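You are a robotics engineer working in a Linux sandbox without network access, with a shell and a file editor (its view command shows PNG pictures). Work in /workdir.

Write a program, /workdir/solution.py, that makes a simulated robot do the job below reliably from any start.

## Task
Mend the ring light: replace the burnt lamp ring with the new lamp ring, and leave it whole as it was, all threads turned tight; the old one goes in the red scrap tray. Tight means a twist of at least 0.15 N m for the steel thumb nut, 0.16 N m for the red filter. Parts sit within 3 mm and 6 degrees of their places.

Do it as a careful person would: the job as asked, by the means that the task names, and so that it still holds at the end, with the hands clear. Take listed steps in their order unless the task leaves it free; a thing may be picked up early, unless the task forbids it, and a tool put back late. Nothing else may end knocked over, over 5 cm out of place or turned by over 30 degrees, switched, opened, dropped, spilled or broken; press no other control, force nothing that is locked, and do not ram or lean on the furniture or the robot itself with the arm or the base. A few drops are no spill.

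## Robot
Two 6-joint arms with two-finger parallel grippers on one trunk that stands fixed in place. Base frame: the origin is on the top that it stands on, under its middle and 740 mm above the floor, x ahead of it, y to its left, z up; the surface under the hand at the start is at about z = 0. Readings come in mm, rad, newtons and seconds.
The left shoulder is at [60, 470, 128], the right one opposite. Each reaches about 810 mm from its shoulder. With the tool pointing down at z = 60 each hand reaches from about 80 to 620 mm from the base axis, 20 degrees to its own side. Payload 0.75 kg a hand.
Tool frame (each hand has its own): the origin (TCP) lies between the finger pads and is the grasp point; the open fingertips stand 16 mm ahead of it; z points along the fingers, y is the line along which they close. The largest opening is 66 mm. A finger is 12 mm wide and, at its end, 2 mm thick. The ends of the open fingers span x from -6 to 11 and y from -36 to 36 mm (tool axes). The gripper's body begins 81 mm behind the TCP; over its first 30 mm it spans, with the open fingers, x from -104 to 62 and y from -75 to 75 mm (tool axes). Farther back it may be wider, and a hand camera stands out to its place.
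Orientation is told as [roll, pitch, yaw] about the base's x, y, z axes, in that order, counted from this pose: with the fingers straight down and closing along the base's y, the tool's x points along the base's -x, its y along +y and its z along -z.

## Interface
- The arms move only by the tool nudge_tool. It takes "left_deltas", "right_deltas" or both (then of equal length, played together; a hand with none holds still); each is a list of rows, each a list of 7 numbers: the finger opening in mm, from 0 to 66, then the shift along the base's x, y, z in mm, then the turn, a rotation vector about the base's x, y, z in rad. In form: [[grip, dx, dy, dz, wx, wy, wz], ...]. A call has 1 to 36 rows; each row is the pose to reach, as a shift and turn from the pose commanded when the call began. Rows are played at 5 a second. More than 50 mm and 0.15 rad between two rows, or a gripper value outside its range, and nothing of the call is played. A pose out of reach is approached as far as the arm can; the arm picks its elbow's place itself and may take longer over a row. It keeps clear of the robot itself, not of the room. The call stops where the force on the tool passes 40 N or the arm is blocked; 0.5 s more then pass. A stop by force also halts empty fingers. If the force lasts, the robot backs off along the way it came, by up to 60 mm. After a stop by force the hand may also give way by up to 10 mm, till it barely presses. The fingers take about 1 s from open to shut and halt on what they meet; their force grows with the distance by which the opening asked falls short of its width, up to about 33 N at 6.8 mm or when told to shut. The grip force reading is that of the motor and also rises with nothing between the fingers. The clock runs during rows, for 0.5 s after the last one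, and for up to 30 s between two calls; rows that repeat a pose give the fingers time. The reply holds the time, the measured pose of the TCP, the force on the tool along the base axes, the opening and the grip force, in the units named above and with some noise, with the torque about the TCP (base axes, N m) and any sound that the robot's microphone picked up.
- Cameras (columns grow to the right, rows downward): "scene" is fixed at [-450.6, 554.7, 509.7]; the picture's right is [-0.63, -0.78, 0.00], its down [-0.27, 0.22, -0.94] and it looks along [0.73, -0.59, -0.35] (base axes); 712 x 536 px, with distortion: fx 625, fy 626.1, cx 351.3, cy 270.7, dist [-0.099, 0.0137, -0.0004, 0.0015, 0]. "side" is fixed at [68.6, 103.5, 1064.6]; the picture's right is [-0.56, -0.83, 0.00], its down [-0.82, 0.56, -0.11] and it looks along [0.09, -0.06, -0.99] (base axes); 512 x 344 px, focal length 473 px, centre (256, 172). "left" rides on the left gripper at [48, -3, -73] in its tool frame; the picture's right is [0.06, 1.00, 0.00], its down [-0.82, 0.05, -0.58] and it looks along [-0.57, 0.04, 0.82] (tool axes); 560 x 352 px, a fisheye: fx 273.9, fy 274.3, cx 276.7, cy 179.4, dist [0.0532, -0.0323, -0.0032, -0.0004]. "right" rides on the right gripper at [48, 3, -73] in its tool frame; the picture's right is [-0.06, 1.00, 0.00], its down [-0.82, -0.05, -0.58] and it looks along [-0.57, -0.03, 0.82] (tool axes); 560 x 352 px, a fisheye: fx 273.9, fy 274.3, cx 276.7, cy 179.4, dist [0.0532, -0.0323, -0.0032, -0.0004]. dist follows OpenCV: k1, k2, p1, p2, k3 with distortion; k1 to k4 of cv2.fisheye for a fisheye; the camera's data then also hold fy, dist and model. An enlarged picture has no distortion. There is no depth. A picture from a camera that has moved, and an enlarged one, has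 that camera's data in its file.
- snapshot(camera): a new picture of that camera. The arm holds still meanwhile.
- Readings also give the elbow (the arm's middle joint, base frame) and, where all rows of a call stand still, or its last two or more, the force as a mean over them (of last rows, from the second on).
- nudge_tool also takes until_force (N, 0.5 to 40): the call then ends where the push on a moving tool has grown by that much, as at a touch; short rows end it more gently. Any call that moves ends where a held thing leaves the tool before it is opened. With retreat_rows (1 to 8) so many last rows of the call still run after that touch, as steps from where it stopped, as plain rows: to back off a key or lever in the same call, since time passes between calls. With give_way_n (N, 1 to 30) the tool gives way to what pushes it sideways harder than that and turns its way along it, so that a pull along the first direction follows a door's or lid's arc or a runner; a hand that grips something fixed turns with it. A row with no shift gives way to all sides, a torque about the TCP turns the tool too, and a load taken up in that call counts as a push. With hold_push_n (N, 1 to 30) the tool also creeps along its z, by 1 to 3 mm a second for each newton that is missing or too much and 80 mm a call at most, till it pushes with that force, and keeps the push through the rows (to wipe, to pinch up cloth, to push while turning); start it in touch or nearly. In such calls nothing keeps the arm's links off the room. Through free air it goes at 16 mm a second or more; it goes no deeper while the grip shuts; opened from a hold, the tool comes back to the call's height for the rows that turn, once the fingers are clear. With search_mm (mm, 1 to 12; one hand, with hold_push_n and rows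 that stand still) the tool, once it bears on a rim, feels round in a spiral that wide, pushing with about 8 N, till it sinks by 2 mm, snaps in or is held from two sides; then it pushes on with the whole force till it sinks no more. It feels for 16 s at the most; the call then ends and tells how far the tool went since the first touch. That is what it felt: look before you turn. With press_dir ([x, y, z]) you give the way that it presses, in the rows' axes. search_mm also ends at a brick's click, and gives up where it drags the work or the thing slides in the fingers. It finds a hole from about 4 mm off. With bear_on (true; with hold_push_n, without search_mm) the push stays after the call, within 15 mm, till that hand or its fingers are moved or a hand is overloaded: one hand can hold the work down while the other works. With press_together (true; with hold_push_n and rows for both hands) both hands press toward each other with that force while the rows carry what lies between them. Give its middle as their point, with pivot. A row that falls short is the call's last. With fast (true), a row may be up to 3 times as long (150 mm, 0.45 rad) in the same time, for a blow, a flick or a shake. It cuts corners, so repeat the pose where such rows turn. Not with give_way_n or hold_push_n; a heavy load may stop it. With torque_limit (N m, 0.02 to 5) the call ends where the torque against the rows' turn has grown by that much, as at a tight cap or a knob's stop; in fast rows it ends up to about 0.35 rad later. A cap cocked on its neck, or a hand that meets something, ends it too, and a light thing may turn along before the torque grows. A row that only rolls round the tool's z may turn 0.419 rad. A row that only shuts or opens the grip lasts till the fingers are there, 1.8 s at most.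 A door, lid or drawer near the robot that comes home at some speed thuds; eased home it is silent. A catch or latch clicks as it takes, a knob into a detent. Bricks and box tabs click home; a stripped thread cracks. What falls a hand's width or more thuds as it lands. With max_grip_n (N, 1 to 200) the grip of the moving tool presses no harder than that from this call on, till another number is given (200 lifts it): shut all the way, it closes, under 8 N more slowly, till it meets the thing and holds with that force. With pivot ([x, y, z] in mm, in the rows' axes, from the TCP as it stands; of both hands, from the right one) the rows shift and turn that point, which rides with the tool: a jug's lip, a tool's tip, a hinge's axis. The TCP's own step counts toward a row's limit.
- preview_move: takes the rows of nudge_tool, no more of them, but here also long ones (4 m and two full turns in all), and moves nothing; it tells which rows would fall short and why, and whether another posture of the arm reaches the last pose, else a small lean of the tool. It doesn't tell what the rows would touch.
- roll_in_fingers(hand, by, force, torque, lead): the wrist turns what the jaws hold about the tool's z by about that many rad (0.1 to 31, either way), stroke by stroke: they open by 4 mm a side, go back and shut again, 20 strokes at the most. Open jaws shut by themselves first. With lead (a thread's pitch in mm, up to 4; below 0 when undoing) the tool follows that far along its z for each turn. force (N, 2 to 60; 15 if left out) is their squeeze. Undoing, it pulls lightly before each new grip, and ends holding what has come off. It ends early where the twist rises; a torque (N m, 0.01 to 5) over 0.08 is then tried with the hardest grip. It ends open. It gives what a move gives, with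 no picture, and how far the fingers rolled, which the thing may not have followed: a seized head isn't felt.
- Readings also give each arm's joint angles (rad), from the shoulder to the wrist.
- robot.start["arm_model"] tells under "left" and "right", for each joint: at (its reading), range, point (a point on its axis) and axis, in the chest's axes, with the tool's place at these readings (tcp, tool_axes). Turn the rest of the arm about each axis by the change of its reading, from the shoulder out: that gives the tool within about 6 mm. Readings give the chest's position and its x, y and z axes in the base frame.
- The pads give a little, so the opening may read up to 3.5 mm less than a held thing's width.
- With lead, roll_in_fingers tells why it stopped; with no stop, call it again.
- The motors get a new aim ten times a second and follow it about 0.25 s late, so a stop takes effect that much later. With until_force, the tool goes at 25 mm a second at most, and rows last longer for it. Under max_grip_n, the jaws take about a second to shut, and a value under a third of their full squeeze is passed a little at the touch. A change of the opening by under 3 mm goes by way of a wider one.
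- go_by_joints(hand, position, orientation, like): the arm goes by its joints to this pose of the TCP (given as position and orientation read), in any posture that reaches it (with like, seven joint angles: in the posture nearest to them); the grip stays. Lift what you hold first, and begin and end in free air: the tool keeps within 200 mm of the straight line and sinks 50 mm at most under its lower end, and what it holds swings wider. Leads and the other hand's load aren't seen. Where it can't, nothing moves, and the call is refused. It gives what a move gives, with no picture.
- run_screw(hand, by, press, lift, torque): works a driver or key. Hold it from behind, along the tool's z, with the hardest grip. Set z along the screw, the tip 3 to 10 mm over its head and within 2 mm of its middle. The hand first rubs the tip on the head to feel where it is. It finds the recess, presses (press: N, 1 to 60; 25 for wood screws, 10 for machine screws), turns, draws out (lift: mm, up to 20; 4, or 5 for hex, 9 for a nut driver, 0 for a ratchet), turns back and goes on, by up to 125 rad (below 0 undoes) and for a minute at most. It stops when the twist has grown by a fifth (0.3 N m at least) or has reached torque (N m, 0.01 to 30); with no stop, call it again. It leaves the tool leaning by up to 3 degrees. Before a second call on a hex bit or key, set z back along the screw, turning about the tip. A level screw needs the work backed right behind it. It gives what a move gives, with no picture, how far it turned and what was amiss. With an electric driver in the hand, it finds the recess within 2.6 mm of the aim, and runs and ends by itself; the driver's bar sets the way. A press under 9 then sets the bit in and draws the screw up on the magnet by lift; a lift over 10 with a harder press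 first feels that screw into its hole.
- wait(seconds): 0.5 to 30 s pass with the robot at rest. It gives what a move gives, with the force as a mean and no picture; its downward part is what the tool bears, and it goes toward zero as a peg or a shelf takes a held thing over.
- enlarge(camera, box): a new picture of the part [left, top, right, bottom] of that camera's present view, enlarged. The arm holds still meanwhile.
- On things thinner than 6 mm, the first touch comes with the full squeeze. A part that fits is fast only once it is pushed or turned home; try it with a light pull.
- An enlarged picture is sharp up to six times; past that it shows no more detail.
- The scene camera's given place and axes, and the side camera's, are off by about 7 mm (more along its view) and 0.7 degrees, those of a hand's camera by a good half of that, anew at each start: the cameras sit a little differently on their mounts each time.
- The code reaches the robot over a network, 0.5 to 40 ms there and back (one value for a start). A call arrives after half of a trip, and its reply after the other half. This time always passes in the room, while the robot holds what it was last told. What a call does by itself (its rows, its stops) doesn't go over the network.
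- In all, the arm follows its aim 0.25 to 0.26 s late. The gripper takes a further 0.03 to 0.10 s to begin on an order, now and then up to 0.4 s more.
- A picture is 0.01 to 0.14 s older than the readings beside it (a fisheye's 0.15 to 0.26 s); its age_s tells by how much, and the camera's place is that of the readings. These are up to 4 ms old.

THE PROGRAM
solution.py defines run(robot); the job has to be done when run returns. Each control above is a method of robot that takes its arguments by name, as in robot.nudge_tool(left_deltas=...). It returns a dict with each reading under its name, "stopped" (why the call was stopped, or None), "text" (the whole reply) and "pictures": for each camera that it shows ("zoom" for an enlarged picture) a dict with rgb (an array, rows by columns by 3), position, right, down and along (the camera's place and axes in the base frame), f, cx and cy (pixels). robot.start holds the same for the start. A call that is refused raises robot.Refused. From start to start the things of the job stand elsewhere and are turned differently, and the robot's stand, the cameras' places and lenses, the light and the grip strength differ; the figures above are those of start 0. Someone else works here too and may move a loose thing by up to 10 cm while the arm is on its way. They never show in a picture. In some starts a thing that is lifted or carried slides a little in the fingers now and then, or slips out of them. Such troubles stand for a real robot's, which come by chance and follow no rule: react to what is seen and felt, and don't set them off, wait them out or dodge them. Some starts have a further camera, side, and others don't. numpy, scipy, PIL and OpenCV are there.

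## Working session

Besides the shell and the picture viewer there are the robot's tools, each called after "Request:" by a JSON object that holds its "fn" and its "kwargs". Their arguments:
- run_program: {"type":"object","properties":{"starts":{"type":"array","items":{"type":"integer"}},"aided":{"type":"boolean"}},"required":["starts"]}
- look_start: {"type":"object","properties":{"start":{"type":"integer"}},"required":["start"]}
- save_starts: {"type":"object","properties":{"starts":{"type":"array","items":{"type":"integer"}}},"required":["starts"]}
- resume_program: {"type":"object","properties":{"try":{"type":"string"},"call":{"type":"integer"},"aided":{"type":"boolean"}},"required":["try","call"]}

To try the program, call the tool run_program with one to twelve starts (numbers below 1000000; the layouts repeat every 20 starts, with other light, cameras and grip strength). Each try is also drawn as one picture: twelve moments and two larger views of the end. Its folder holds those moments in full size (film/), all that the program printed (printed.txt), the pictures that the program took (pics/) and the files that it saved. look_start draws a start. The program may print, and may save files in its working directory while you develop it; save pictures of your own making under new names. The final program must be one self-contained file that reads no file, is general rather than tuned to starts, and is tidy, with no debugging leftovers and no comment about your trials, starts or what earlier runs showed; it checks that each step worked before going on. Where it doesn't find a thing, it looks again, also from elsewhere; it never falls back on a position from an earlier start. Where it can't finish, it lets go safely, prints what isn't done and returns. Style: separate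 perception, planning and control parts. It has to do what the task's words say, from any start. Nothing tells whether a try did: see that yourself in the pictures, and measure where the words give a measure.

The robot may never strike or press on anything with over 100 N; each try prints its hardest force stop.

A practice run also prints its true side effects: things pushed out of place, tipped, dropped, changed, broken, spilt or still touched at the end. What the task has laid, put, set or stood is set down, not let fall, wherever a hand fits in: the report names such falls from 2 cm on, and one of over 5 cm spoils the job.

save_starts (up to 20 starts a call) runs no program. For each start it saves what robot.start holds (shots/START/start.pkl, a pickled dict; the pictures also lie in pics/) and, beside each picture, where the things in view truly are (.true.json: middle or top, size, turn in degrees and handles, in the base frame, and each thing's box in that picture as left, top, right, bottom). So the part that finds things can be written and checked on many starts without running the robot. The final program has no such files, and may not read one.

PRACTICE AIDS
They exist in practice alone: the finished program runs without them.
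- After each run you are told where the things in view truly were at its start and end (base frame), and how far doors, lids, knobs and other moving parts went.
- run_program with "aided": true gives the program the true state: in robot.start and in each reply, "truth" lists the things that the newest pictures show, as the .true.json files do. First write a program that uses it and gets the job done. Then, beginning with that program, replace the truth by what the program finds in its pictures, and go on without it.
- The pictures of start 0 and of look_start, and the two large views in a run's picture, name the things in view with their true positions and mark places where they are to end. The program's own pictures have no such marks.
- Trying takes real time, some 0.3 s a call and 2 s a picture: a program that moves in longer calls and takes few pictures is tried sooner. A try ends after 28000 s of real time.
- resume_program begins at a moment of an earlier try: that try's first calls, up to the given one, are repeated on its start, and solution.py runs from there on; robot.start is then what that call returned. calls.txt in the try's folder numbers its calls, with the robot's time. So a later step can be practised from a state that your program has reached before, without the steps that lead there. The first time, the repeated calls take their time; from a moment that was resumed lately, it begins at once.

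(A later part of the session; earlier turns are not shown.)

Request:
{"fn": "run_program", "kwargs": {"starts": [170,171,172,173,174,175,176]}}

```text
start 170: the program ran to its end; ended at 1202 s after 728 calls; force stops 0; side effects: none; picture: runs/042_start170/film.png
truly, at the start (base frame, mm): lamp ring middle [81.0, -75.0, 7.0], turned -164.0 degrees; reflector ring middle [210.0, 80.0, 82.0], turned -90.0 degrees; diffuser ring middle [210.0, 80.0, 93.0], turned -90.0 degrees; polariser ring middle [210.0, 80.0, 103.0], turned -90.0 degrees; lamp clamp middle [210.0, 80.0, 113.0], turned -90.0 degrees; steel thumb nut middle [210.0, 123.0, 125.0], turned -90.0 degrees; steel thumb nut middle [210.0, 37.0, 125.0], turned -90.0 degrees; red filter middle [210.0, 80.0, 124.0], turned -90.0 degrees; burnt lamp ring middle [210.0, 80.0, 69.0], turned -90.0 degrees; red scrap tray top [246.0, -56.0, 4.0], turned -66.0 degrees; ring light leaflet middle [483.0, 190.0, 133.0], turned -84.0 degrees; scrap tray middle [246.0, -56.0, 14.0], turned -66.0 degrees
truly, at the end (base frame, mm): lamp ring middle [211.0, 80.0, 69.0], turned 146.0 degrees; reflector ring middle [210.0, 80.0, 82.0], turned -91.0 degrees; diffuser ring middle [210.0, 79.0, 93.0], turned -90.0 degrees; polariser ring middle [210.0, 79.0, 103.0], turned -90.0 degrees; lamp clamp middle [211.0, 80.0, 113.0], turned -90.0 degrees; steel thumb nut middle [210.0, 123.0, 125.0], turned 167.0 degrees; steel thumb nut middle [210.0, 37.0, 125.0], turned -84.0 degrees; red filter middle [210.0, 80.0, 124.0], turned -69.0 degrees; burnt lamp ring middle [250.0, -55.0, 11.0], turned -150.0 degrees; red scrap tray top [246.0, -56.0, 4.0], turned -66.0 degrees; pen pot middle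 [550.0, -420.0, 49.0], turned -90.0 degrees; notebook middle [500.0, 540.0, 7.0], turned -82.0 degrees; ring light leaflet middle [483.0, 190.0, 133.0], turned -84.0 degrees; steel parts dish middle [520.0, -690.0, 21.0], turned -90.0 degrees; scrap tray middle [246.0, -56.0, 14.0], turned -66.0 degrees
The ring light is mended.

start 171: the program ran to its end; ended at 1279 s after 818 calls; force stops 0; side effects: none; picture: runs/042_start171/film.png
truly, at the start (base frame, mm): lamp ring middle [200.0, -213.0, 7.0], turned -46.0 degrees; reflector ring middle [360.0, 80.0, 82.0], turned -90.0 degrees; diffuser ring middle [360.0, 80.0, 93.0], turned -90.0 degrees; polariser ring middle [360.0, 80.0, 103.0], turned -90.0 degrees; lamp clamp middle [360.0, 80.0, 113.0], turned -90.0 degrees; steel thumb nut middle [360.0, 123.0, 125.0], turned -90.0 degrees; steel thumb nut middle [360.0, 37.0, 125.0], turned -90.0 degrees; red filter middle [360.0, 80.0, 124.0], turned -90.0 degrees; burnt lamp ring middle [360.0, 80.0, 69.0], turned -90.0 degrees; red scrap tray top [247.0, 74.0, 4.0], turned 7.0 degrees; scrap tray middle [247.0, 74.0, 14.0], turned 7.0 degrees; ring light leaflet middle [607.0, 148.0, 133.0], turned -89.0 degrees
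truly, at the end (base frame, mm): lamp ring middle [359.0, 80.0, 69.0], turned -43.0 degrees; reflector ring middle [360.0, 80.0, 82.0], turned -99.0 degrees; diffuser ring middle [361.0, 80.0, 93.0], turned -87.0 degrees; polariser ring middle [360.0, 79.0, 103.0], turned -90.0 degrees; lamp clamp middle [360.0, 81.0, 113.0], turned -90.0 degrees; steel thumb nut middle [360.0, 123.0, 125.0], turned 151.0 degrees; steel thumb nut middle [360.0, 37.0, 125.0], turned 179.0 degrees; red filter middle [360.0, 80.0, 124.0], turned -71.0 degrees; burnt lamp ring middle [250.0, 76.0, 11.0], turned -90.0 degrees; red scrap tray top [247.0, 74.0, 4.0], turned 7.0 degrees; scrap tray middle [247.0, 74.0, 14.0], turned 7.0 degrees
The ring light is mended.

start 172: the program ran to its end; ended at 1290 s after 812 calls; force stops 0; side effects: none; picture: runs/042_start172/film.png
truly, at the start (base frame, mm): lamp ring middle [297.0, -68.0, 7.0], turned 87.0 degrees; reflector ring middle [260.0, 80.0, 82.0], turned -90.0 degrees; diffuser ring middle [260.0, 80.0, 93.0], turned -90.0 degrees; polariser ring middle [260.0, 80.0, 103.0], turned -90.0 degrees; lamp clamp middle [260.0, 80.0, 113.0], turned -90.0 degrees; steel thumb nut middle [260.0, 123.0, 125.0], turned -90.0 degrees; steel thumb nut middle [260.0, 37.0, 125.0], turned -90.0 degrees; red filter middle [260.0, 80.0, 124.0], turned -90.0 degrees; burnt lamp ring middle [260.0, 80.0, 69.0], turned -90.0 degrees; red scrap tray top [230.0, -220.0, 4.0], turned -90.0 degrees; scrap tray middle [230.0, -220.0, 14.0], turned -90.0 degrees; ring light leaflet middle [529.0, 113.0, 133.0], turned -87.0 degrees
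truly, at the end (base frame, mm): lamp ring middle [260.0, 79.0, 69.0], turned -62.0 degrees; reflector ring middle [260.0, 80.0, 82.0], turned -90.0 degrees; diffuser ring middle [260.0, 80.0, 93.0], turned -59.0 degrees; polariser ring middle [260.0, 79.0, 103.0], turned -99.0 degrees; lamp clamp middle [260.0, 79.0, 113.0], turned -90.0 degrees; steel thumb nut middle [260.0, 123.0, 125.0], turned 173.0 degrees; steel thumb nut middle [260.0, 37.0, 125.0], turned 169.0 degrees; red filter middle [260.0, 80.0, 124.0], turned -51.0 degrees; burnt lamp ring middle [229.0, -218.0, 11.0], turned 30.0 degrees; red scrap tray top [230.0, -220.0, 4.0], turned -90.0 degrees; scrap tray middle [230.0, -220.0, 14.0], turned -90.0 degrees; pen pot middle [600.0, -420.0, 49.0], turned -90.0 degrees; notebook middle [550.0, 540.0, 7.0], turned -82.0 degrees
The ring light is mended.

start 173: the program ran to its end; ended at 1214 s after 769 calls; force stops 0; side effects: none; picture: runs/042_start173/film.png
truly, at the start (base frame, mm): lamp ring middle [360.0, -178.0, 7.0], turned -91.0 degrees; reflector ring middle [260.0, -20.0, 82.0], turned -90.0 degrees; diffuser ring middle [260.0, -20.0, 93.0], turned -90.0 degrees; polariser ring middle [260.0, -20.0, 103.0], turned -90.0 degrees; lamp clamp middle [260.0, -20.0, 113.0], turned -90.0 degrees; steel thumb nut middle [260.0, 23.0, 125.0], turned -90.0 degrees; steel thumb nut middle [260.0, -63.0, 125.0], turned -90.0 degrees; red filter middle [260.0, -20.0, 124.0], turned -90.0 degrees; burnt lamp ring middle [260.0, -20.0, 69.0], turned -90.0 degrees; red scrap tray top [216.0, -227.0, 4.0], turned -99.0 degrees; scrap tray middle [216.0, -227.0, 14.0], turned -99.0 degrees; ring light leaflet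 middle [533.0, -23.0, 133.0], turned -96.0 degrees; notebook middle [550.0, 440.0, 7.0], turned -82.0 degrees
truly, at the end (base frame, mm): lamp ring middle [260.0, -19.0, 69.0], turned 157.0 degrees; reflector ring middle [260.0, -19.0, 82.0], turned -91.0 degrees; diffuser ring middle [260.0, -19.0, 93.0], turned -79.0 degrees; polariser ring middle [260.0, -19.0, 103.0], turned -91.0 degrees; lamp clamp middle [261.0, -19.0, 113.0], turned -90.0 degrees; steel thumb nut middle [260.0, 23.0, 125.0], turned 134.0 degrees; steel thumb nut middle [260.0, -63.0, 125.0], turned 176.0 degrees; red filter middle [260.0, -20.0, 124.0], turned -50.0 degrees; burnt lamp ring middle [216.0, -224.0, 11.0], turned -41.0 degrees; red scrap tray top [216.0, -227.0, 4.0], turned -99.0 degrees; scrap tray middle [216.0, -227.0, 14.0], turned -99.0 degrees; notebook middle [550.0, 440.0, 7.0], turned -82.0 degrees; pen pot middle [600.0, -520.0, 49.0], turned -90.0 degrees
The ring light is mended.

start 174: the program ran to its end; ended at 1305 s after 826 calls; force stops 0; side effects: none; picture: runs/042_start174/film.png
truly, at the start (base frame, mm): lamp ring middle [89.0, -94.0, 7.0], turned 161.0 degrees; reflector ring middle [310.0, 80.0, 82.0], turned -90.0 degrees; diffuser ring middle [310.0, 80.0, 93.0], turned -90.0 degrees; polariser ring middle [310.0, 80.0, 103.0], turned -90.0 degrees; lamp clamp middle [310.0, 80.0, 113.0], turned -90.0 degrees; steel thumb nut middle [310.0, 123.0, 125.0], turned -90.0 degrees; steel thumb nut middle [310.0, 37.0, 125.0], turned -90.0 degrees; red filter middle [310.0, 80.0, 124.0], turned -90.0 degrees; burnt lamp ring middle [310.0, 80.0, 69.0], turned -90.0 degrees; red scrap tray top [362.0, -64.0, 4.0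], turned 21.0 degrees; scrap tray middle [362.0, -64.0, 14.0], turned 21.0 degrees; ring light leaflet middle [583.0, -12.0, 133.0], turned -85.0 degrees
truly, at the end (base frame, mm): lamp ring middle [310.0, 79.0, 69.0], turned 131.0 degrees; reflector ring middle [311.0, 79.0, 82.0], turned 145.0 degrees; diffuser ring middle [310.0, 79.0, 93.0], turned -83.0 degrees; polariser ring middle [310.0, 79.0, 103.0], turned -83.0 degrees; lamp clamp middle [309.0, 80.0, 113.0], turned -90.0 degrees; steel thumb nut middle [310.0, 123.0, 125.0], turned 148.0 degrees; steel thumb nut middle [310.0, 37.0, 125.0], turned 175.0 degrees; red filter middle [310.0, 80.0, 124.0], turned -77.0 degrees; burnt lamp ring middle [361.0, -61.0, 11.0], turned 120.0 degrees; red scrap tray top [362.0, -64.0, 4.0], turned 21.0 degrees; pen pot middle [650.0, -420.0, 49.0], turned -90.0 degrees; notebook middle [600.0, 540.0, 7.0], turned -82.0 degrees
Amiss: the diffuser ring is not in the fingers.
The ring light is mended.

start 175: the program ran to its end; ended at 1255 s after 778 calls; force stops 0; side effects: none; picture: runs/042_start175/film.png
truly, at the start (base frame, mm): lamp ring middle [74.0, 140.0, 7.0], turned -66.0 degrees; reflector ring middle [210.0, 30.0, 82.0], turned -90.0 degrees; diffuser ring middle [210.0, 30.0, 93.0], turned -90.0 degrees; polariser ring middle [210.0, 30.0, 103.0], turned -90.0 degrees; lamp clamp middle [210.0, 30.0, 113.0], turned -90.0 degrees; steel thumb nut middle [210.0, 73.0, 125.0], turned -90.0 degrees; steel thumb nut middle [210.0, -13.0, 125.0], turned -90.0 degrees; red filter middle [210.0, 30.0, 124.0], turned -90.0 degrees; burnt lamp ring middle [210.0, 30.0, 69.0], turned -90.0 degrees; red scrap tray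 top [180.0, -270.0, 4.0], turned -90.0 degrees; ring light leaflet middle [400.0, -35.0, 133.0], turned -87.0 degrees; scrap tray middle [180.0, -270.0, 14.0], turned -90.0 degrees
truly, at the end (base frame, mm): lamp ring middle [209.0, 29.0, 69.0], turned -99.0 degrees; reflector ring middle [211.0, 30.0, 82.0], turned 20.0 degrees; diffuser ring middle [211.0, 30.0, 93.0], turned -70.0 degrees; polariser ring middle [210.0, 30.0, 103.0], turned -91.0 degrees; lamp clamp middle [211.0, 30.0, 113.0], turned -90.0 degrees; steel thumb nut middle [210.0, 73.0, 125.0], turned -75.0 degrees; steel thumb nut middle [210.0, -13.0, 125.0], turned 153.0 degrees; red filter middle [210.0, 30.0, 124.0], turned -66.0 degrees; burnt lamp ring middle [180.0, -269.0, 11.0], turned 30.0 degrees; red scrap tray top [180.0, -270.0, 4.0], turned -90.0 degrees; scrap tray middle [180.0, -270.0, 14.0], turned -90.0 degrees; pen pot middle [550.0, -470.0, 49.0], turned -90.0 degrees; notebook middle [500.0, 490.0, 7.0], turned -82.0 degrees; ring light leaflet middle [400.0, -35.0, 133.0], turned -87.0 degrees
The ring light is mended.

start 176: the program ran to its end; ended at 177 s after 116 calls; force stops 0; side effects: none; picture: runs/042_start176/film.png
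truly, at the start (base frame, mm): lamp ring middle [212.0, -101.0, 7.0], turned 22.0 degrees; reflector ring middle [260.0, 30.0, 82.0], turned -90.0 degrees; diffuser ring middle [260.0, 30.0, 93.0], turned -90.0 degrees; polariser ring middle [260.0, 30.0, 103.0], turned -90.0 degrees; lamp clamp middle [260.0, 30.0, 113.0], turned -90.0 degrees; steel thumb nut middle [260.0, 73.0, 125.0], turned -90.0 degrees; steel thumb nut middle [260.0, -13.0, 125.0], turned -90.0 degrees; red filter middle [260.0, 30.0, 124.0], turned -90.0 degrees; burnt lamp ring middle [260.0, 30.0, 69.0], turned -90.0 degrees; red scrap tray top [230.0, -270.0, 4.0], turned -90.0 degrees; ring light leaflet middle [465.0, 46.0, 133.0], turned -81.0 degrees; scrap tray middle [230.0, -270.0, 14.0], turned -90.0 degrees
truly, at the end (base frame, mm): lamp ring middle [212.0, -101.0, 7.0], turned 22.0 degrees; reflector ring middle [260.0, 30.0, 82.0], turned -90.0 degrees; diffuser ring middle [260.0, 30.0, 93.0], turned -90.0 degrees; polariser ring middle [260.0, 30.0, 103.0], turned -90.0 degrees; lamp clamp middle [260.0, 30.0, 113.0], turned -90.0 degrees; steel thumb nut middle [260.0, 73.0, 125.0], turned -90.0 degrees; steel thumb nut middle [260.0, -13.0, 125.0], turned -90.0 degrees; red filter middle [260.0, 30.0, 124.0], turned -90.0 degrees; burnt lamp ring middle [260.0, 30.0, 69.0], turned -90.0 degrees; red scrap tray top [230.0, -270.0, 4.0], turned -90.0 degrees; scrap tray middle [230.0, -270.0, 14.0], turned -90.0 degrees; notebook middle [550.0, 490.0, 7.0], turned -82.0 degrees; pen pot middle [600.0, -470.0, 49.0], turned -90.0 degrees
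Amiss: the fingers are off the red filter.
Amiss: the fingers are off the red filter.
Amiss: the fingers are off the red filter.
Amiss: the fingers are off the red filter.
Amiss: the fingers are off the red filter.
Amiss: the fingers are off the red filter.
Not done: take off the red filter; take off the right thumb nut; take off the left thumb nut; take off the lamp clamp; take off the polariser ring; take off the diffuser ring; take off the reflector ring; put the burnt lamp ring in the tray; put on the new lamp ring; put on the reflector ring; put on the diffuser ring; put on the polariser ring; put on the lamp clamp; put on the left thumb nut; put on the right thumb nut; put on the red filter.
```

```bash
cd /workdir; ls; ls runs | tail -20; md5sum solution.py dev/solution_041.py; cat mk.sh; wc -l src/*.py; ls runs/042_start176; cat runs/042_start176/printed.txt
```

```text
__pycache__
dev
mk.sh
mont.py
pics
runs
shots
solution.py
src
start0
v
039_start2
039_start5
040_start10
040_start156
040_start158
040_start161
041_start163
041_start164
041_start165
041_start166
041_start167
041_start168
041_start169
042_start170
042_start171
042_start172
042_start173
042_start174
042_start175
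042_start176
4408cfbd9b9321186c7322075357d521  solution.py
4408cfbd9b9321186c7322075357d521  dev/solution_041.py
cd /workdir; if [ -n "$1" ]; then cat src/*.py dev/dbg.py dev/$1.py > solution.py; else cat src/*.py > solution.py; fi; python3 -m py_compile solution.py
  166 src/a_geometry.py
  150 src/b_shapes.py
  164 src/bb_parts.py
  220 src/c_vision.py
  291 src/d_find.py
  212 src/dd_plan.py
  271 src/e_hand.py
  661 src/f_job.py
 2135 total
calls.txt
film
film.png
pics
printed.txt
solution.py
Amiss: the fingers are off the red filter.
Amiss: the fingers are off the red filter.
Amiss: the fingers are off the red filter.
Amiss: the fingers are off the red filter.
Amiss: the fingers are off the red filter.
Amiss: the fingers are off the red filter.
Not done: take off the red filter; take off the right thumb nut; take off the left thumb nut; take off the lamp clamp; take off the polariser ring; take off the diffuser ring; take off the reflector ring; put the burnt lamp ring in the tray; put on the new lamp ring; put on the reflector ring; put on the diffuser ring; put on the polariser ring; put on the lamp clamp; put on the left thumb nut; put on the right thumb nut; put on the red filter.
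```

```bash
cd /workdir; cat src/f_job.py
```

```text
# ======================================================================================
# Control: the job
# ======================================================================================

class Bench:
    """What is where: the light, the parts on it, and the things that lie loose."""

    def __init__(self):
        self.parts = list_parts()
        self.mounted = list(self.parts)
        self.new_ring = replace(self.parts[0], name="new lamp ring", colour="green")
        self.tray = Thing("scrap tray", "tray", "red", 100, 28)
        self.light, self.mast, self.table = None, np.eye(4), Table()

    def loose(self):
        return [thing for thing in (*self.parts, self.new_ring, self.tray) if thing.place is not None]

    def seat(self, part):
        return self.light @ shift(*part.seat)

    def solids(self, without=None):
        """All that is known to stand on the table, but for one loose thing, as (solid, pose) pairs."""
        return ([(solid, self.mast) for solid in MAST]
                + [(solid, self.light) for solid in light_solids(self.mounted)]
                + [(thing.solids()[0], thing.place) for thing in self.loose() if thing is not without])

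    def room(self, without=None):
        """The free space as it is now, or as it would be without one loose thing."""
        self.table.account_for(self.solids())
        hollows = [(block(*TRAY_INSIDE, 0, self.tray.height), self.tray.place)] * (self.tray in self.loose())
        return Room(self.table.heights(self.solids(without), hollows))

    def in_tray(self, p):
        return self.tray.place is not None and (abs(apply(inv(self.tray.place), p)[:2]) < TRAY_INSIDE).all()

    def level(self, p):
        """The height of what a thing that lies at p rests on."""
        on_plate = (abs(apply(inv(self.light), p)[:2]) < PLATE[:2]).all()
        return PLATE[2] if on_plate else TRAY_FLOOR * self.in_tray(p)

    def could_be(self, thing, p):
        """Whether a thing seen at p lies on the table near the light, and is not part of a known thing."""
        parts = [other for other in self.loose() if other is not thing and self.tray not in (thing, other)]
        alone = all(apart(other.place, shift(*p)) > 0.4 * (thing.width + other.width) for other in parts)
        return alone and apart(self.light, shift(*p)) < 480 and self.table.openness(p, thing.width) >= 0.3


class Looking:
    """Moves the hands about, and keeps the bench and the hands' calibration up to date."""

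    def __init__(self, robot):
        self.hands = [Hand(robot, "left"), Hand(robot, "right")]
        self.bench = Bench()

    def other(self, hand):
        return self.hands[hand is self.hands[0]]

    def nearest(self, p):
        return max(self.hands, key=lambda hand: hand.spare_reach(p))

    def rest(self, hand):
        goal = pointing_down((270, math.copysign(440, hand.shoulder[1]), 260), 0)
        if apart(goal, hand.tool) > 60:
            hand.move(*plan_route(hand, goal, self.bench.light))

    def travel(self, hand, goal, within=3.0):
        """Takes a hand over everything to a pose, with the other hand out of the way."""
        self.rest(self.other(hand))
        hand.move(*plan_route(hand, goal, self.bench.light))
        if not hand.settle(goal, within, tries=3) and np.linalg.norm(hand.miss(goal)[0]) > within + 8:
            hand.fix_aim()
            raise Trouble(f"the {hand.side} hand does not get to {goal[:3, 3].round()}")

    def survey(self):
        """Finds the light, calibrates both hands on it, and finds the new ring and the tray."""
        bench = self.bench
        for hand in self.hands:
            hand.fix_aim()
        self.seek_light()
        sightings = {bench.tray: [], bench.new_ring: []}
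        for hand in self.hands:
            self.calibrate(hand)
            for T in survey_poses(hand)[:3]:
                self.travel(hand, T, 15)
                view = self.overlook(hand)
                for thing, seen in sightings.items():
                    found = self.find(hand, view, thing)
                    seen += [] if found is None else [(found, apart(found, view.camera))]
        bench.mast = shift(*np.mean([hand.calibration.x[12:14] for hand in self.hands], axis=0), 0)
        for thing, seen in sightings.items():
            thing.place = most_agreed(seen)
        for thing in sightings:
            if thing.place is None:
                self.search(thing)

    def seek_light(self):
        """Looks over the table until the light is found. Where it is seen fixes the frame for all else."""
        for hand in self.hands:
            for T in survey_poses(hand):
                self.travel(hand, T, 15)
                view = hand.picture(close=False)
                fit = find_light(view, self.bench.parts)
                if fit:
                    seen = view.camera @ fit.T
                    self.bench.light = standing(apply(seen, UP * 60) * [1, 1, 0], wrap(yaw_of(seen), math.pi))
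                    hand.calibration.add_sighting(view.joints, fit, self.bench.light)
                    return
        raise Trouble("the ring light was not found")

    def calibrate(self, hand):
        """Shows a hand's camera its own fingers, and the light from three sides."""
        for k, T in enumerate(sighting_poses(hand, self.bench.light[:3, 3], (230, 195, 180))):
            self.travel(hand, T, 8)
            if k == 0:
                hand.picture(close=False)       # shows the camera the table's colour
                view = hand.picture()
                hand.calibration.add_fingers(fit_edges(
                    view, finger_edges(hand.width), inv(hand.calibration.mount), spread(0.4, 4), scales=FAR))
            self.sight_light(hand, spread(4, 12) if k == 0 else spread(1.5, 5), tries=24 if k == 0 else 6)

    def overlook(self, hand, sought=None):
        """Takes a wide picture and charts the table in it. The place of a sought thing is not trusted."""
        view = hand.picture(close=False)
        self.bench.table.update(view, self.bench.light)
        self.bench.table.account_for(self.bench.solids(sought))
        return view

    def find(self, hand, view, thing):
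        """The place of a loose thing that a view shows, or None."""
        def wanted(p):
            in_reach = self.nearest(p).spare_reach(p) > -LEAN_REACH * thing.askew
            return in_reach and self.bench.could_be(thing, p)

        if thing is self.bench.tray:
            return find_tray(view, thing, wanted)
        if thing.kind == "nut" and thing.askew:
            return self.find_nut(hand, view, thing, wanted)
        found = find_loose(view, thing, 0.0, wanted)
        if found is not None and self.bench.in_tray(found[:3, 3]):
            return find_loose(view, thing, TRAY_FLOOR, wanted)
        return found

    def find_nut(self, hand, view, nut, wanted):
        """Looks closely for a nut that lies any way up: at its place, or at each small thing in view."""
        if nut.place is None:
            spots = [p for p in propose_lumps(view, nut.width / 2, self.bench.solids()) if wanted(p)][:8]
            nut.belief = 0.0
        else:
            spots = [nut.place[:3, 3]]
        looks = [fit_ways(hand.picture(about=p + UP * NUT_MIDDLE), p) for p in spots]
        for evidence, places in sorted(looks, key=lambda look: -look[0].max()):
            belief, seen = 0.7 * nut.belief + evidence, evidence > np.where(nut.belief > 90, 18, 33)
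            way = (belief * seen).argmax()
            if seen[way] and wanted(places[way][:3, 3]):
                nut.belief, nut.tilt = belief, NUT_WAYS[way][0]
                return at_height(places[way], self.bench.level(places[way][:3, 3]))
        return None

    def sight_light(self, hand, sigma=spread(0.5, 3), tries=0):
        """Looks at the light, and corrects by it where the hand is and how it holds its load."""
        view = hand.picture()
        if hand.load:
            self.check_grip(hand, view)
        solids, expected = light_solids(self.bench.mounted), inv(view.camera) @ self.bench.light
        fit = fit_edges(view, solids, expected, sigma, view.blockers, pivot=Calibration.PIVOT)
        if tries or fit.score < 0.5:
            fit = search_edges(view, solids, expected, np.maximum(sigma, spread(1, 4)), view.blockers,
                               Calibration.PIVOT, tries or 8)
        if fit.score < 0.42:
            raise Trouble("the light does not look as it should")
        hand.calibration.add_sighting(view.joints, fit, self.bench.light)
        view.camera = hand.camera
        return view

    def check_grip(self, hand, view):
        """Measures how the load sits in the fingers."""
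        part, mount = hand.load, hand.calibration.mount
        if not hand.holds(part):
            raise Trouble(f"the {part.name} is not in the fingers")
        if part.askew:
            return
        fit = find_held(view, part, inv(mount) @ hand.grip)
        if fit is None:
            part.askew = True
            raise Trouble(f"the {part.name} sits askew in the fingers")
        hand.grip = mount @ fit.T
        view.blockers = view.fingers + part.screens(fit.T)

    def sight_part(self, hand, part, lifts):
        """Looks for a part on the light, near these lifts. Returns its lift, or None."""
        others = [other for other in self.bench.mounted if other is not part]
        view = self.sight_light(hand)
        return find_on_light(view, part, inv(view.camera) @ self.bench.light, others, lifts)

    def sight_loose(self, hand, part):
        """Looks for a loose part under the fingers, and elsewhere if it is not there."""
        found = self.find(hand, hand.picture(), part)
        if found is None:
            self.search(part)
        else:
            part.place = found
        return found is not None

    def look_from(self, hand, T, thing):
        """The place of a thing as a hand sees it from a pose, or None."""
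        with suppress(Trouble):
            self.travel(hand, T, 15)
            if not hand.load and hand.opening < WIDEST:
                hand.jaws(WIDEST)
            return self.find(hand, self.overlook(hand, thing), thing)
        return None

    def look_round(self, thing):
        """Looks from several sides at where a thing seems to lie. Its place is dropped if it does not."""
        place, thing.place = thing.place, None
        hand = self.nearest(place[:3, 3])
        poses = plan_looks(hand, self.bench.room(), self.bench.light, place[:3, 3], 200)
        thing.place, seen = place, []
        for T in poses:
            found = self.look_from(hand, T, thing)
            if found is not None and apart(found, thing.place) < 25:
                seen.append(found[:2, 3])
                thing.place = standing((*np.mean(seen, axis=0), found[2, 3]), yaw_of(found))
        if len(seen) <= (len(poses) // 2 if thing.kind == "nut" else 0):
            thing.place = None

    def search(self, thing):
        """Looks for a thing: round where it was last known, then over the whole table."""
        thing.lost_at = last = thing.lost_at if thing.place is None else thing.place[:3, 3]
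        thing.place, thing.askew = None, True
        first = self.hands[0] if last is None else self.nearest(last)
        close = [] if last is None else plan_looks(first, self.bench.room(), self.bench.light, last, 250)
        poses = [(first, T) for T in close]
        poses += [(hand, T) for hand in (first, self.other(first)) for T in survey_poses(hand)]
        for hand, T in poses:
            thing.place = self.look_from(hand, T, thing)
            if thing.place is not None:
                self.look_round(thing)
            if thing.place is not None:
                return
        raise Trouble(f"the {thing.name} was not found")


class Job(Looking):
    """Takes the light apart and puts it together again."""

    SNUG = 0.13         # N m: a thread has met its seat
    TIGHT = 0.2         # N m: what the threads need, and the wrist's own friction

    def hand_at_light(self, part):
        return self.nearest(self.bench.seat(part)[:3, 3])

    def cross_yaw(self, hand):
        """The yaw at which the fingers close across the light, clear of its posts."""
        yaws = yaw_of(self.bench.light) + np.array([-1, 1]) * math.pi / 2
        return yaws[abs(hand.last_joint(self.bench.light[:3, 3] + UP * 140, yaws)).argmin()]

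    def stroke(self, hand, part):
        """The yaw at which a clockwise stroke on a threaded part begins, and the stroke's length."""
        if part.kind == "filter":
            return self.cross_yaw(hand) + 0.8, 1.6
        middle = hand.last_joint(self.bench.seat(part)[:3, 3] + UP * 25, 0.0) * hand.arm.clockwise[5]
        return middle + 2.65, 5.3

    def on_seat(self, part, yaw, lift):
        """The pose of a part on or above its seat, turned for a tool with this yaw."""
        return standing(self.bench.seat(part)[:3, 3] + UP * lift, yaw + math.pi / 2)

    # ---- loose parts

    def grip(self, hand, part, grip):
        hand.jaws(0)
        if not hand.holds(part):
            hand.jaws(part.width + GAP)
            raise Trouble(f"the fingers missed the {part.name}")
        hand.load, hand.grip = part, grip

    def let_go(self, hand, opening):
        hand.jaws(opening)
        hand.load = None

    def pick_up(self, hand, part):
        """Looks at a loose part and lifts it. Returns the grasp, or None if it lies elsewhere."""
        liked = self.cross_yaw(hand)
        for height, within, stray in ((HOVER, 4, 20), (TIP + part.height + 9, 1.5, 5)):
            grasp = plan_grasp(hand, self.bench.room(part), part, part.place, liked)
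            if grasp is None:
                return None
            self.travel(hand, at_height(grasp.tool, height), within)
            if height == HOVER:
                hand.jaws(part.width + GAP)
            axis = part.axis
            if not self.sight_loose(hand, part) or apart(part.place, grasp.place) > stray:
                return None
            if axis @ part.axis < 0.9 and not part.cornered:
                return None
            liked = yaw_of(grasp.tool)
        skew = 0.0 if part.round else wrap(yaw_of(part.place) - yaw_of(grasp.place), math.pi)
        grasp.place = standing(part.place[:3, 3], yaw_of(grasp.place) + skew)
        hand.settle(grasp.tool, 1.2, pace=6, tries=3)
        self.grip(hand, part, grasp.grip)
        part.askew = part.tilt > 0 or part.cornered
        if part.tilt:
            hand.grip = inv(grasp.tool) @ part.place if part.cornered else part.tip_up(hand.grip)
        part.place, part.belief, part.cornered = None, 0.0, False
        hand.rise(hand.position[2] + 35)
        self.check_grip(hand, hand.picture())
        return grasp

    def fetch(self, hand, part):
        """Gets a loose part well into a hand.

        If only the other hand gets at it, or only a leaning one, it is first moved to a better place.
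        """
        for _ in range(10):
            holder = next((h for h in self.hands if h.load is part), None)
< truncated lines 317-332 >
...d not able[0].holds_well():
                self.lower_to(able[0], grasp.place)
        raise Trouble(f"the {part.name} could not be picked up")

    def lower_to(self, hand, place):
        """Lowers the load until it stands at a place. False if it meets something on the way."""
        part = hand.load
        self.check_grip(hand, hand.picture())
        goal = place @ inv(hand.grip)
        hand.move(shift(0, 0, 20) @ goal, pace=15)
        if not hand.touch_down(goal):
            hand.rise(HOVER)
            return False
        stands = hand.tool @ hand.grip
        part.place = standing(np.r_[stands[:2, 3], place[2, 3]], yaw_of(stands))
        self.let_go(hand, part.width + 11)
        hand.rise(HOVER)
        self.sight_loose(hand, part)
        return True

    def park(self, hand, users):
        """Sets the load down on a free place where the users can take it up again."""
        part, liked, taken = hand.load, self.cross_yaw(hand), []
        others = [h for h in self.hands if h not in users]
        for _ in range(5):
            place = plan_parking(users, others, self.bench.room(), part, self.bench.light, liked, taken)
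            taken.append(place[:3, 3])
            grasp = plan_grasp(hand, self.bench.room(), part, place, liked, [hand.grip])
            look = hand.drawn_in(at_height(grasp.tool @ shift(-48, 0, 0), TRAVEL))
            self.travel(hand, in_front(look, self.bench.light), 12)
            self.overlook(hand)
            room = self.bench.room()
            grasp = plan_grasp(hand, room, part, place, yaw_of(grasp.tool), [hand.grip])
            if grasp and room.distance(place[:3, 3]) > part.width / 2 + 8:
                self.travel(hand, at_height(grasp.tool, HOVER), 4)
                if self.lower_to(hand, grasp.place):
                    return
        raise Trouble(f"the {part.name} could not be set down")

    def scrap(self, part):
        """Sets a part down in the tray."""
        tray = self.bench.tray
        for _ in range(6):
            if part.place is not None and self.bench.in_tray(part.place[:3, 3]):
                return
            if tray.place is None:
                self.empty_hands(self.hands)
                self.search(tray)
            above = tray.place[:3, 3] + UP * 90
            hand = next((h for h in self.hands if h.load and h.spare_reach(above) > 8), None)
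            if hand is None:
                self.empty_hands(self.hands)
                hand = self.nearest(above)
                self.fetch(hand, part)
            before = tray.place
            grasp = plan_grasp(hand, self.bench.room(), part, before @ shift(0, 0, TRAY_FLOOR),
                               self.cross_yaw(hand), [hand.grip])
            if grasp:
                self.travel(hand, shift(0, 0, 75) @ grasp.tool, 4)
            found = self.find(hand, hand.picture(close=False), tray) if grasp else None
            if found is None:
                self.empty_hands(self.hands)
                self.search(tray)
                continue
            tray.place = found
            if apart(found, before) + 50 * abs(wrap(yaw_of(found) - yaw_of(before), math.pi)) < 7:
                self.lower_to(hand, standing(found[:3, 3] + UP * TRAY_FLOOR, yaw_of(grasp.place)))
        raise Trouble(f"the {part.name} could not be set into the tray")

    def empty_hands(self, users=None):
        for hand in self.hands:
            if hand.load:
                self.park(hand, users or [hand])

    # ---- the light

    def round_part(self, part, yaw, spinning=False):
        """The tool's pose round a part on the light, with the fingertips well above the next part."""
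        lift = max(part.lift, 2.0) if part.threaded else part.lift + 1.4
        return self.on_seat(part, yaw, lift) @ inv(part.grasp(spinning))

    def surround(self, hand, part, yaw, spinning=False):
        """Centres the open fingers round a part that sits on the light."""
        goal = self.round_part(part, yaw, spinning)
        if np.linalg.norm(hand.miss(goal)[0][:2]) < 8:
            hand.settle(goal, 0.9, pace=5, tries=6)
        way = hand.miss(goal)[0]
        if np.linalg.norm(way) > 5 or way[2] > (4 if part.threaded else 2):
            raise Trouble(f"the fingers do not get round the {part.name}")

    def approach(self, hand, part, yaw):
        """Brings the open fingers down round a part that sits on the light."""
        goal = self.round_part(part, yaw)
        self.travel(hand, shift(0, 0, max(part.height + 12, 160 - goal[2, 3])) @ goal, 2)
        hand.jaws(part.width + GAP)
        self.sight_light(hand)
        hand.settle(shift(0, 0, part.height - part.hold + 3) @ goal, 0.9, pace=12, tries=3)
        self.sight_light(hand)
        self.surround(hand, part, yaw)

    def off_pads(self, hand, part):
        """How far the axis of a part on the light lies from the middle of the finger pads."""
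        return apart(hand.tool @ part.grasp(), self.bench.seat(part))

    def spin(self, hand, part, angle, **pushes):
        """Grips a threaded part and turns it clockwise. Returns the twist that is felt at the end."""
        part.lift = np.clip(part.lift - LEAD * angle, 0, part.thread)
        hand.roll(angle, 0, **pushes)
        if not hand.holds(part) or self.off_pads(hand, part) > 8:
            raise Trouble(f"the fingers are off the {part.name}")
        return hand.twist_felt()

    def wind_back(self, hand, part, angle):
        """Opens the fingers and turns them round a threaded part, clear of the clamp and the barrel."""
        hand.jaws(part.width + GAP)
        if apart(hand.tool, self.bench.seat(part)) > 3:
            self.surround(hand, part, yaw_of(hand.tool), spinning=True)
        hand.roll(angle, hand.opening, push=min(0, hand.position[2] - TIP - BARREL_TOP - 1))

    def unscrew(self, hand, part):
        """Loosens a part and turns it off its thread. Near the thread's end it goes by short steps."""
        first, sweep = self.stroke(hand, part)
        self.approach(hand, part, first - sweep)
        loose = False
        for _ in range(18):
            turned, stroke = 0.0, sweep if loose else 0.7
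            while turned < stroke - 0.25:
                angle = min(max((part.thread - part.lift) / LEAD + 0.6, 0.8), stroke - turned)
                height, turned = hand.position[2], turned + angle
                loose = self.spin(hand, part, -angle, last_push=-5) > -self.SNUG or loose
                if hand.pulls_free(height):
                    hand.load, hand.grip = part, part.grasp(spinning=True)
                    return
            self.wind_back(hand, part, turned)
            self.surround(hand, part, first - sweep, spinning=loose)
        raise Trouble(f"the {part.name} does not come off")

    def take_off(self, part):
        """Takes the topmost part off the light, and keeps it in the hand."""
        hand = self.hand_at_light(part)
        if part.threaded:
            self.unscrew(hand, part)
        else:
            self.approach(hand, part, self.cross_yaw(hand))
            self.grip(hand, part, part.grasp())
        self.bench.mounted.remove(part)
        part.lift = part.thread
        clear = STUD_TOP + 8 - (hand.tool @ hand.grip)[2, 3]
        hand.move(shift(0, 0, clear) @ hand.tool, pace=6, learn=False)
        self.sight_light(hand)
        return hand

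    def lead_in(self, hand, part, yaw):
        """Leads the held part over the barrel or the studs, by a few millimetres.

        If it bears on their ends again and again, it is tried a little to each side.
        """
        def goal(above, aside=(0, 0)):
            return shift(*aside, 0) @ self.on_seat(part, yaw, part.entry + above) @ inv(hand.grip)

        self.travel(hand, goal(11), 2)
        for aside in ((0, 0), (0, 0), *circle((0, 0), 1.3, 4)[0]):
            self.sight_light(hand)
            for _ in range(4):
                hand.settle(goal(3.5, aside), 0.6, pace=6, tries=4)
                self.sight_light(hand)
                if np.linalg.norm(hand.miss(goal(3.5, aside))[0][:2]) < 0.9:
                    break
            hand.move(goal(-8, aside), pace=2.5, learn=False)
            self.sight_light(hand)
            held = hand.tool @ hand.grip
            if held[2, 3] < part.seat[2] + part.entry - 3.5 and tilt_of(held) < 0.12:
                return
            hand.rise(hand.position[2] + 16)
            if not hand.holds_well():
                break
        raise Trouble(f"the {part.name} does not go on")

    def set_on(self, hand, part, yaw):
        """Lowers the held part onto its seat, or onto the start of its thread, and lets go."""
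        self.lead_in(hand, part, yaw)
        if not part.threaded and not hand.touch_down(self.on_seat(part, yaw, 0) @ inv(hand.grip)):
            raise Trouble(f"the {part.name} sticks")
        self.let_go(hand, part.width + GAP)
        part.lift = part.thread
        self.bench.mounted.append(part)

    def screw_down(self, hand, part):
        """Runs a part down its thread and tightens it. Near the seat it goes by short steps.

        False if it finds no seat, or gets tight too soon.
        """
        first, sweep = self.stroke(hand, part)
        for _ in range(int((part.lift / LEAD + 12) / sweep) + 3):
            self.surround(hand, part, first, spinning=True)
            turned, snug = 0.0, False
            while turned < sweep - 0.25 and not snug:
                angle = min(max((part.lift - 0.25) / LEAD, 0.3), sweep - turned)
                twist = self.spin(hand, part, angle, push=1.5, last_push=1.5 * (part.lift > 1))
                turned, snug = turned + angle, twist > (self.SNUG if part.lift < 0.25 else self.TIGHT)
            self.wind_back(hand, part, -turned)
            if snug and self.tighten(hand, part, first):
                return part.lift < 0.5
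        return False

    def tighten(self, hand, part, yaw):
        """Turns a part on in short bouts, as hard as the fingers can. False if it runs freely."""
        firm = 0
        for bout in range(6):
            self.surround(hand, part, yaw - 0.17 * bout)
            twists = []
            while len(twists) < 2 or len(twists) < 6 and self.off_pads(hand, part) < 4:
                twists.append(self.spin(hand, part, 0.1))
            hand.jaws(part.width + GAP)
            twist = np.mean(sorted(twists)[-2:])
            firm += twist > self.TIGHT
            if firm == 2 or twist < 0.1:
                break
        return firm == 2

    # ---- the steps of the job

    def dismantle(self, part):
        if part in self.bench.mounted:
            self.take_off(part)
        self.empty_hands()

    def discard(self, part):
        if part in self.bench.mounted:
            self.take_off(part)
        self.scrap(part)

    def put_on(self, part):
        """Fits a part onto the light, and looks whether it sits home."""
        hand = self.hand_at_light(part)
        yaw = self.stroke(hand, part)[0] if part.threaded else self.cross_yaw(hand)
        if part in self.bench.mounted:
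            self.approach(hand, part, yaw)
        else:
            self.fetch(hand, part)
            self.set_on(hand, part, yaw)
        fast = not part.threaded or self.screw_down(hand, part)
        hand.rise(hand.position[2] + 22)
        lift = self.sight_part(hand, part, [part.lift])
        if lift is None:
            part.lost_at = hand.position
            raise Trouble(f"the {part.name} is not seen on the light")
        part.lift = lift
        if not fast or lift > (1 + part.thread / 3 if part.threaded else 3.5):
            self.take_off(part)
            raise Trouble(f"the {part.name} did not go home")
        part.lift = 0.0

    # ---- the whole job

    def clear_hands(self):
        """Lifts the hands straight up, with what they still hold."""
        for hand in self.hands:
            stopped = hand.stopped
            if hand.load and not hand.holds(hand.load):
                hand.load.lost_at, hand.load = hand.position, None
            if not hand.load and hand.opening == 0:
                hand.jaws(hand.width + GAP)
            if hand.position[2] < TRAVEL - 15:
                hand.rise(min(TRAVEL, hand.ceiling(hand.tool)))
            if stopped:
                with suppress(Trouble):
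                    hand.fix_aim()

    def locate(self, part):
        """Looks for a part that was lost sight of: on top of the light, and then on the table."""
        bench, hand = self.bench, self.hand_at_light(part)
        bench.mounted = [other for other in bench.mounted if other is not part]
        part.askew, part.tilt = False, 0.0
        above = at_height(pointing_down(bench.seat(part)[:3, 3], self.cross_yaw(hand)), TRAVEL)
        self.travel(hand, hand.drawn_in(above), 4)
        hand.jaws(WIDEST)
        lift = self.sight_part(hand, part, np.arange(0, part.entry + 3, 3.0))
        if lift is None:
            self.search(part)
            return
        bench.mounted.append(part)
        if not part.threaded:
            part.lift = lift if lift > 3 else 0.0

    def attempt(self, step, *parts):
        """Does a step, and takes it up again from what is found if something goes amiss."""
        for tries in range(6):
            try:
                if tries:
                    self.clear_hands()
                    for part in parts:
                        if part.place is None and all(hand.load is not part for hand in self.hands):
                            self.locate(part)
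                if tries == 3:
                    self.empty_hands()
                return step(*parts)
            except Exception as trouble:    # a fit that breaks down is a trouble like any other
                print(f"Amiss: {trouble}.")
        raise Trouble("this step failed again and again")

    def withdraw(self):
        """Sets down what is still held, and takes both hands away."""
        self.clear_hands()
        self.empty_hands()
        for hand in self.hands:
            self.rest(hand)

    def steps(self):
        burnt, *kept = self.bench.parts
        return ([("find the light, the new ring and the tray", self.survey)]
                + [(f"take off the {part.name}", self.dismantle, part) for part in reversed(kept)]
                + [(f"put the {burnt.name} in the tray", self.discard, burnt)]
                + [(f"put on the {part.name}", self.put_on, part) for part in (self.bench.new_ring, *kept)])

    def mend(self):
        """Does the steps in their order, and returns those that are not done."""
        steps = self.steps()
        with suppress(Trouble):
            while steps:
                self.attempt(*steps[0][1:])
                steps.pop(0)
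        with suppress(Trouble):
            self.attempt(self.withdraw)
        return [step[0] for step in steps]


def run(robot):
    left = Job(robot).mend()
    print(f"Not done: {'; '.join(left)}." if left else "The ring light is mended.")
```

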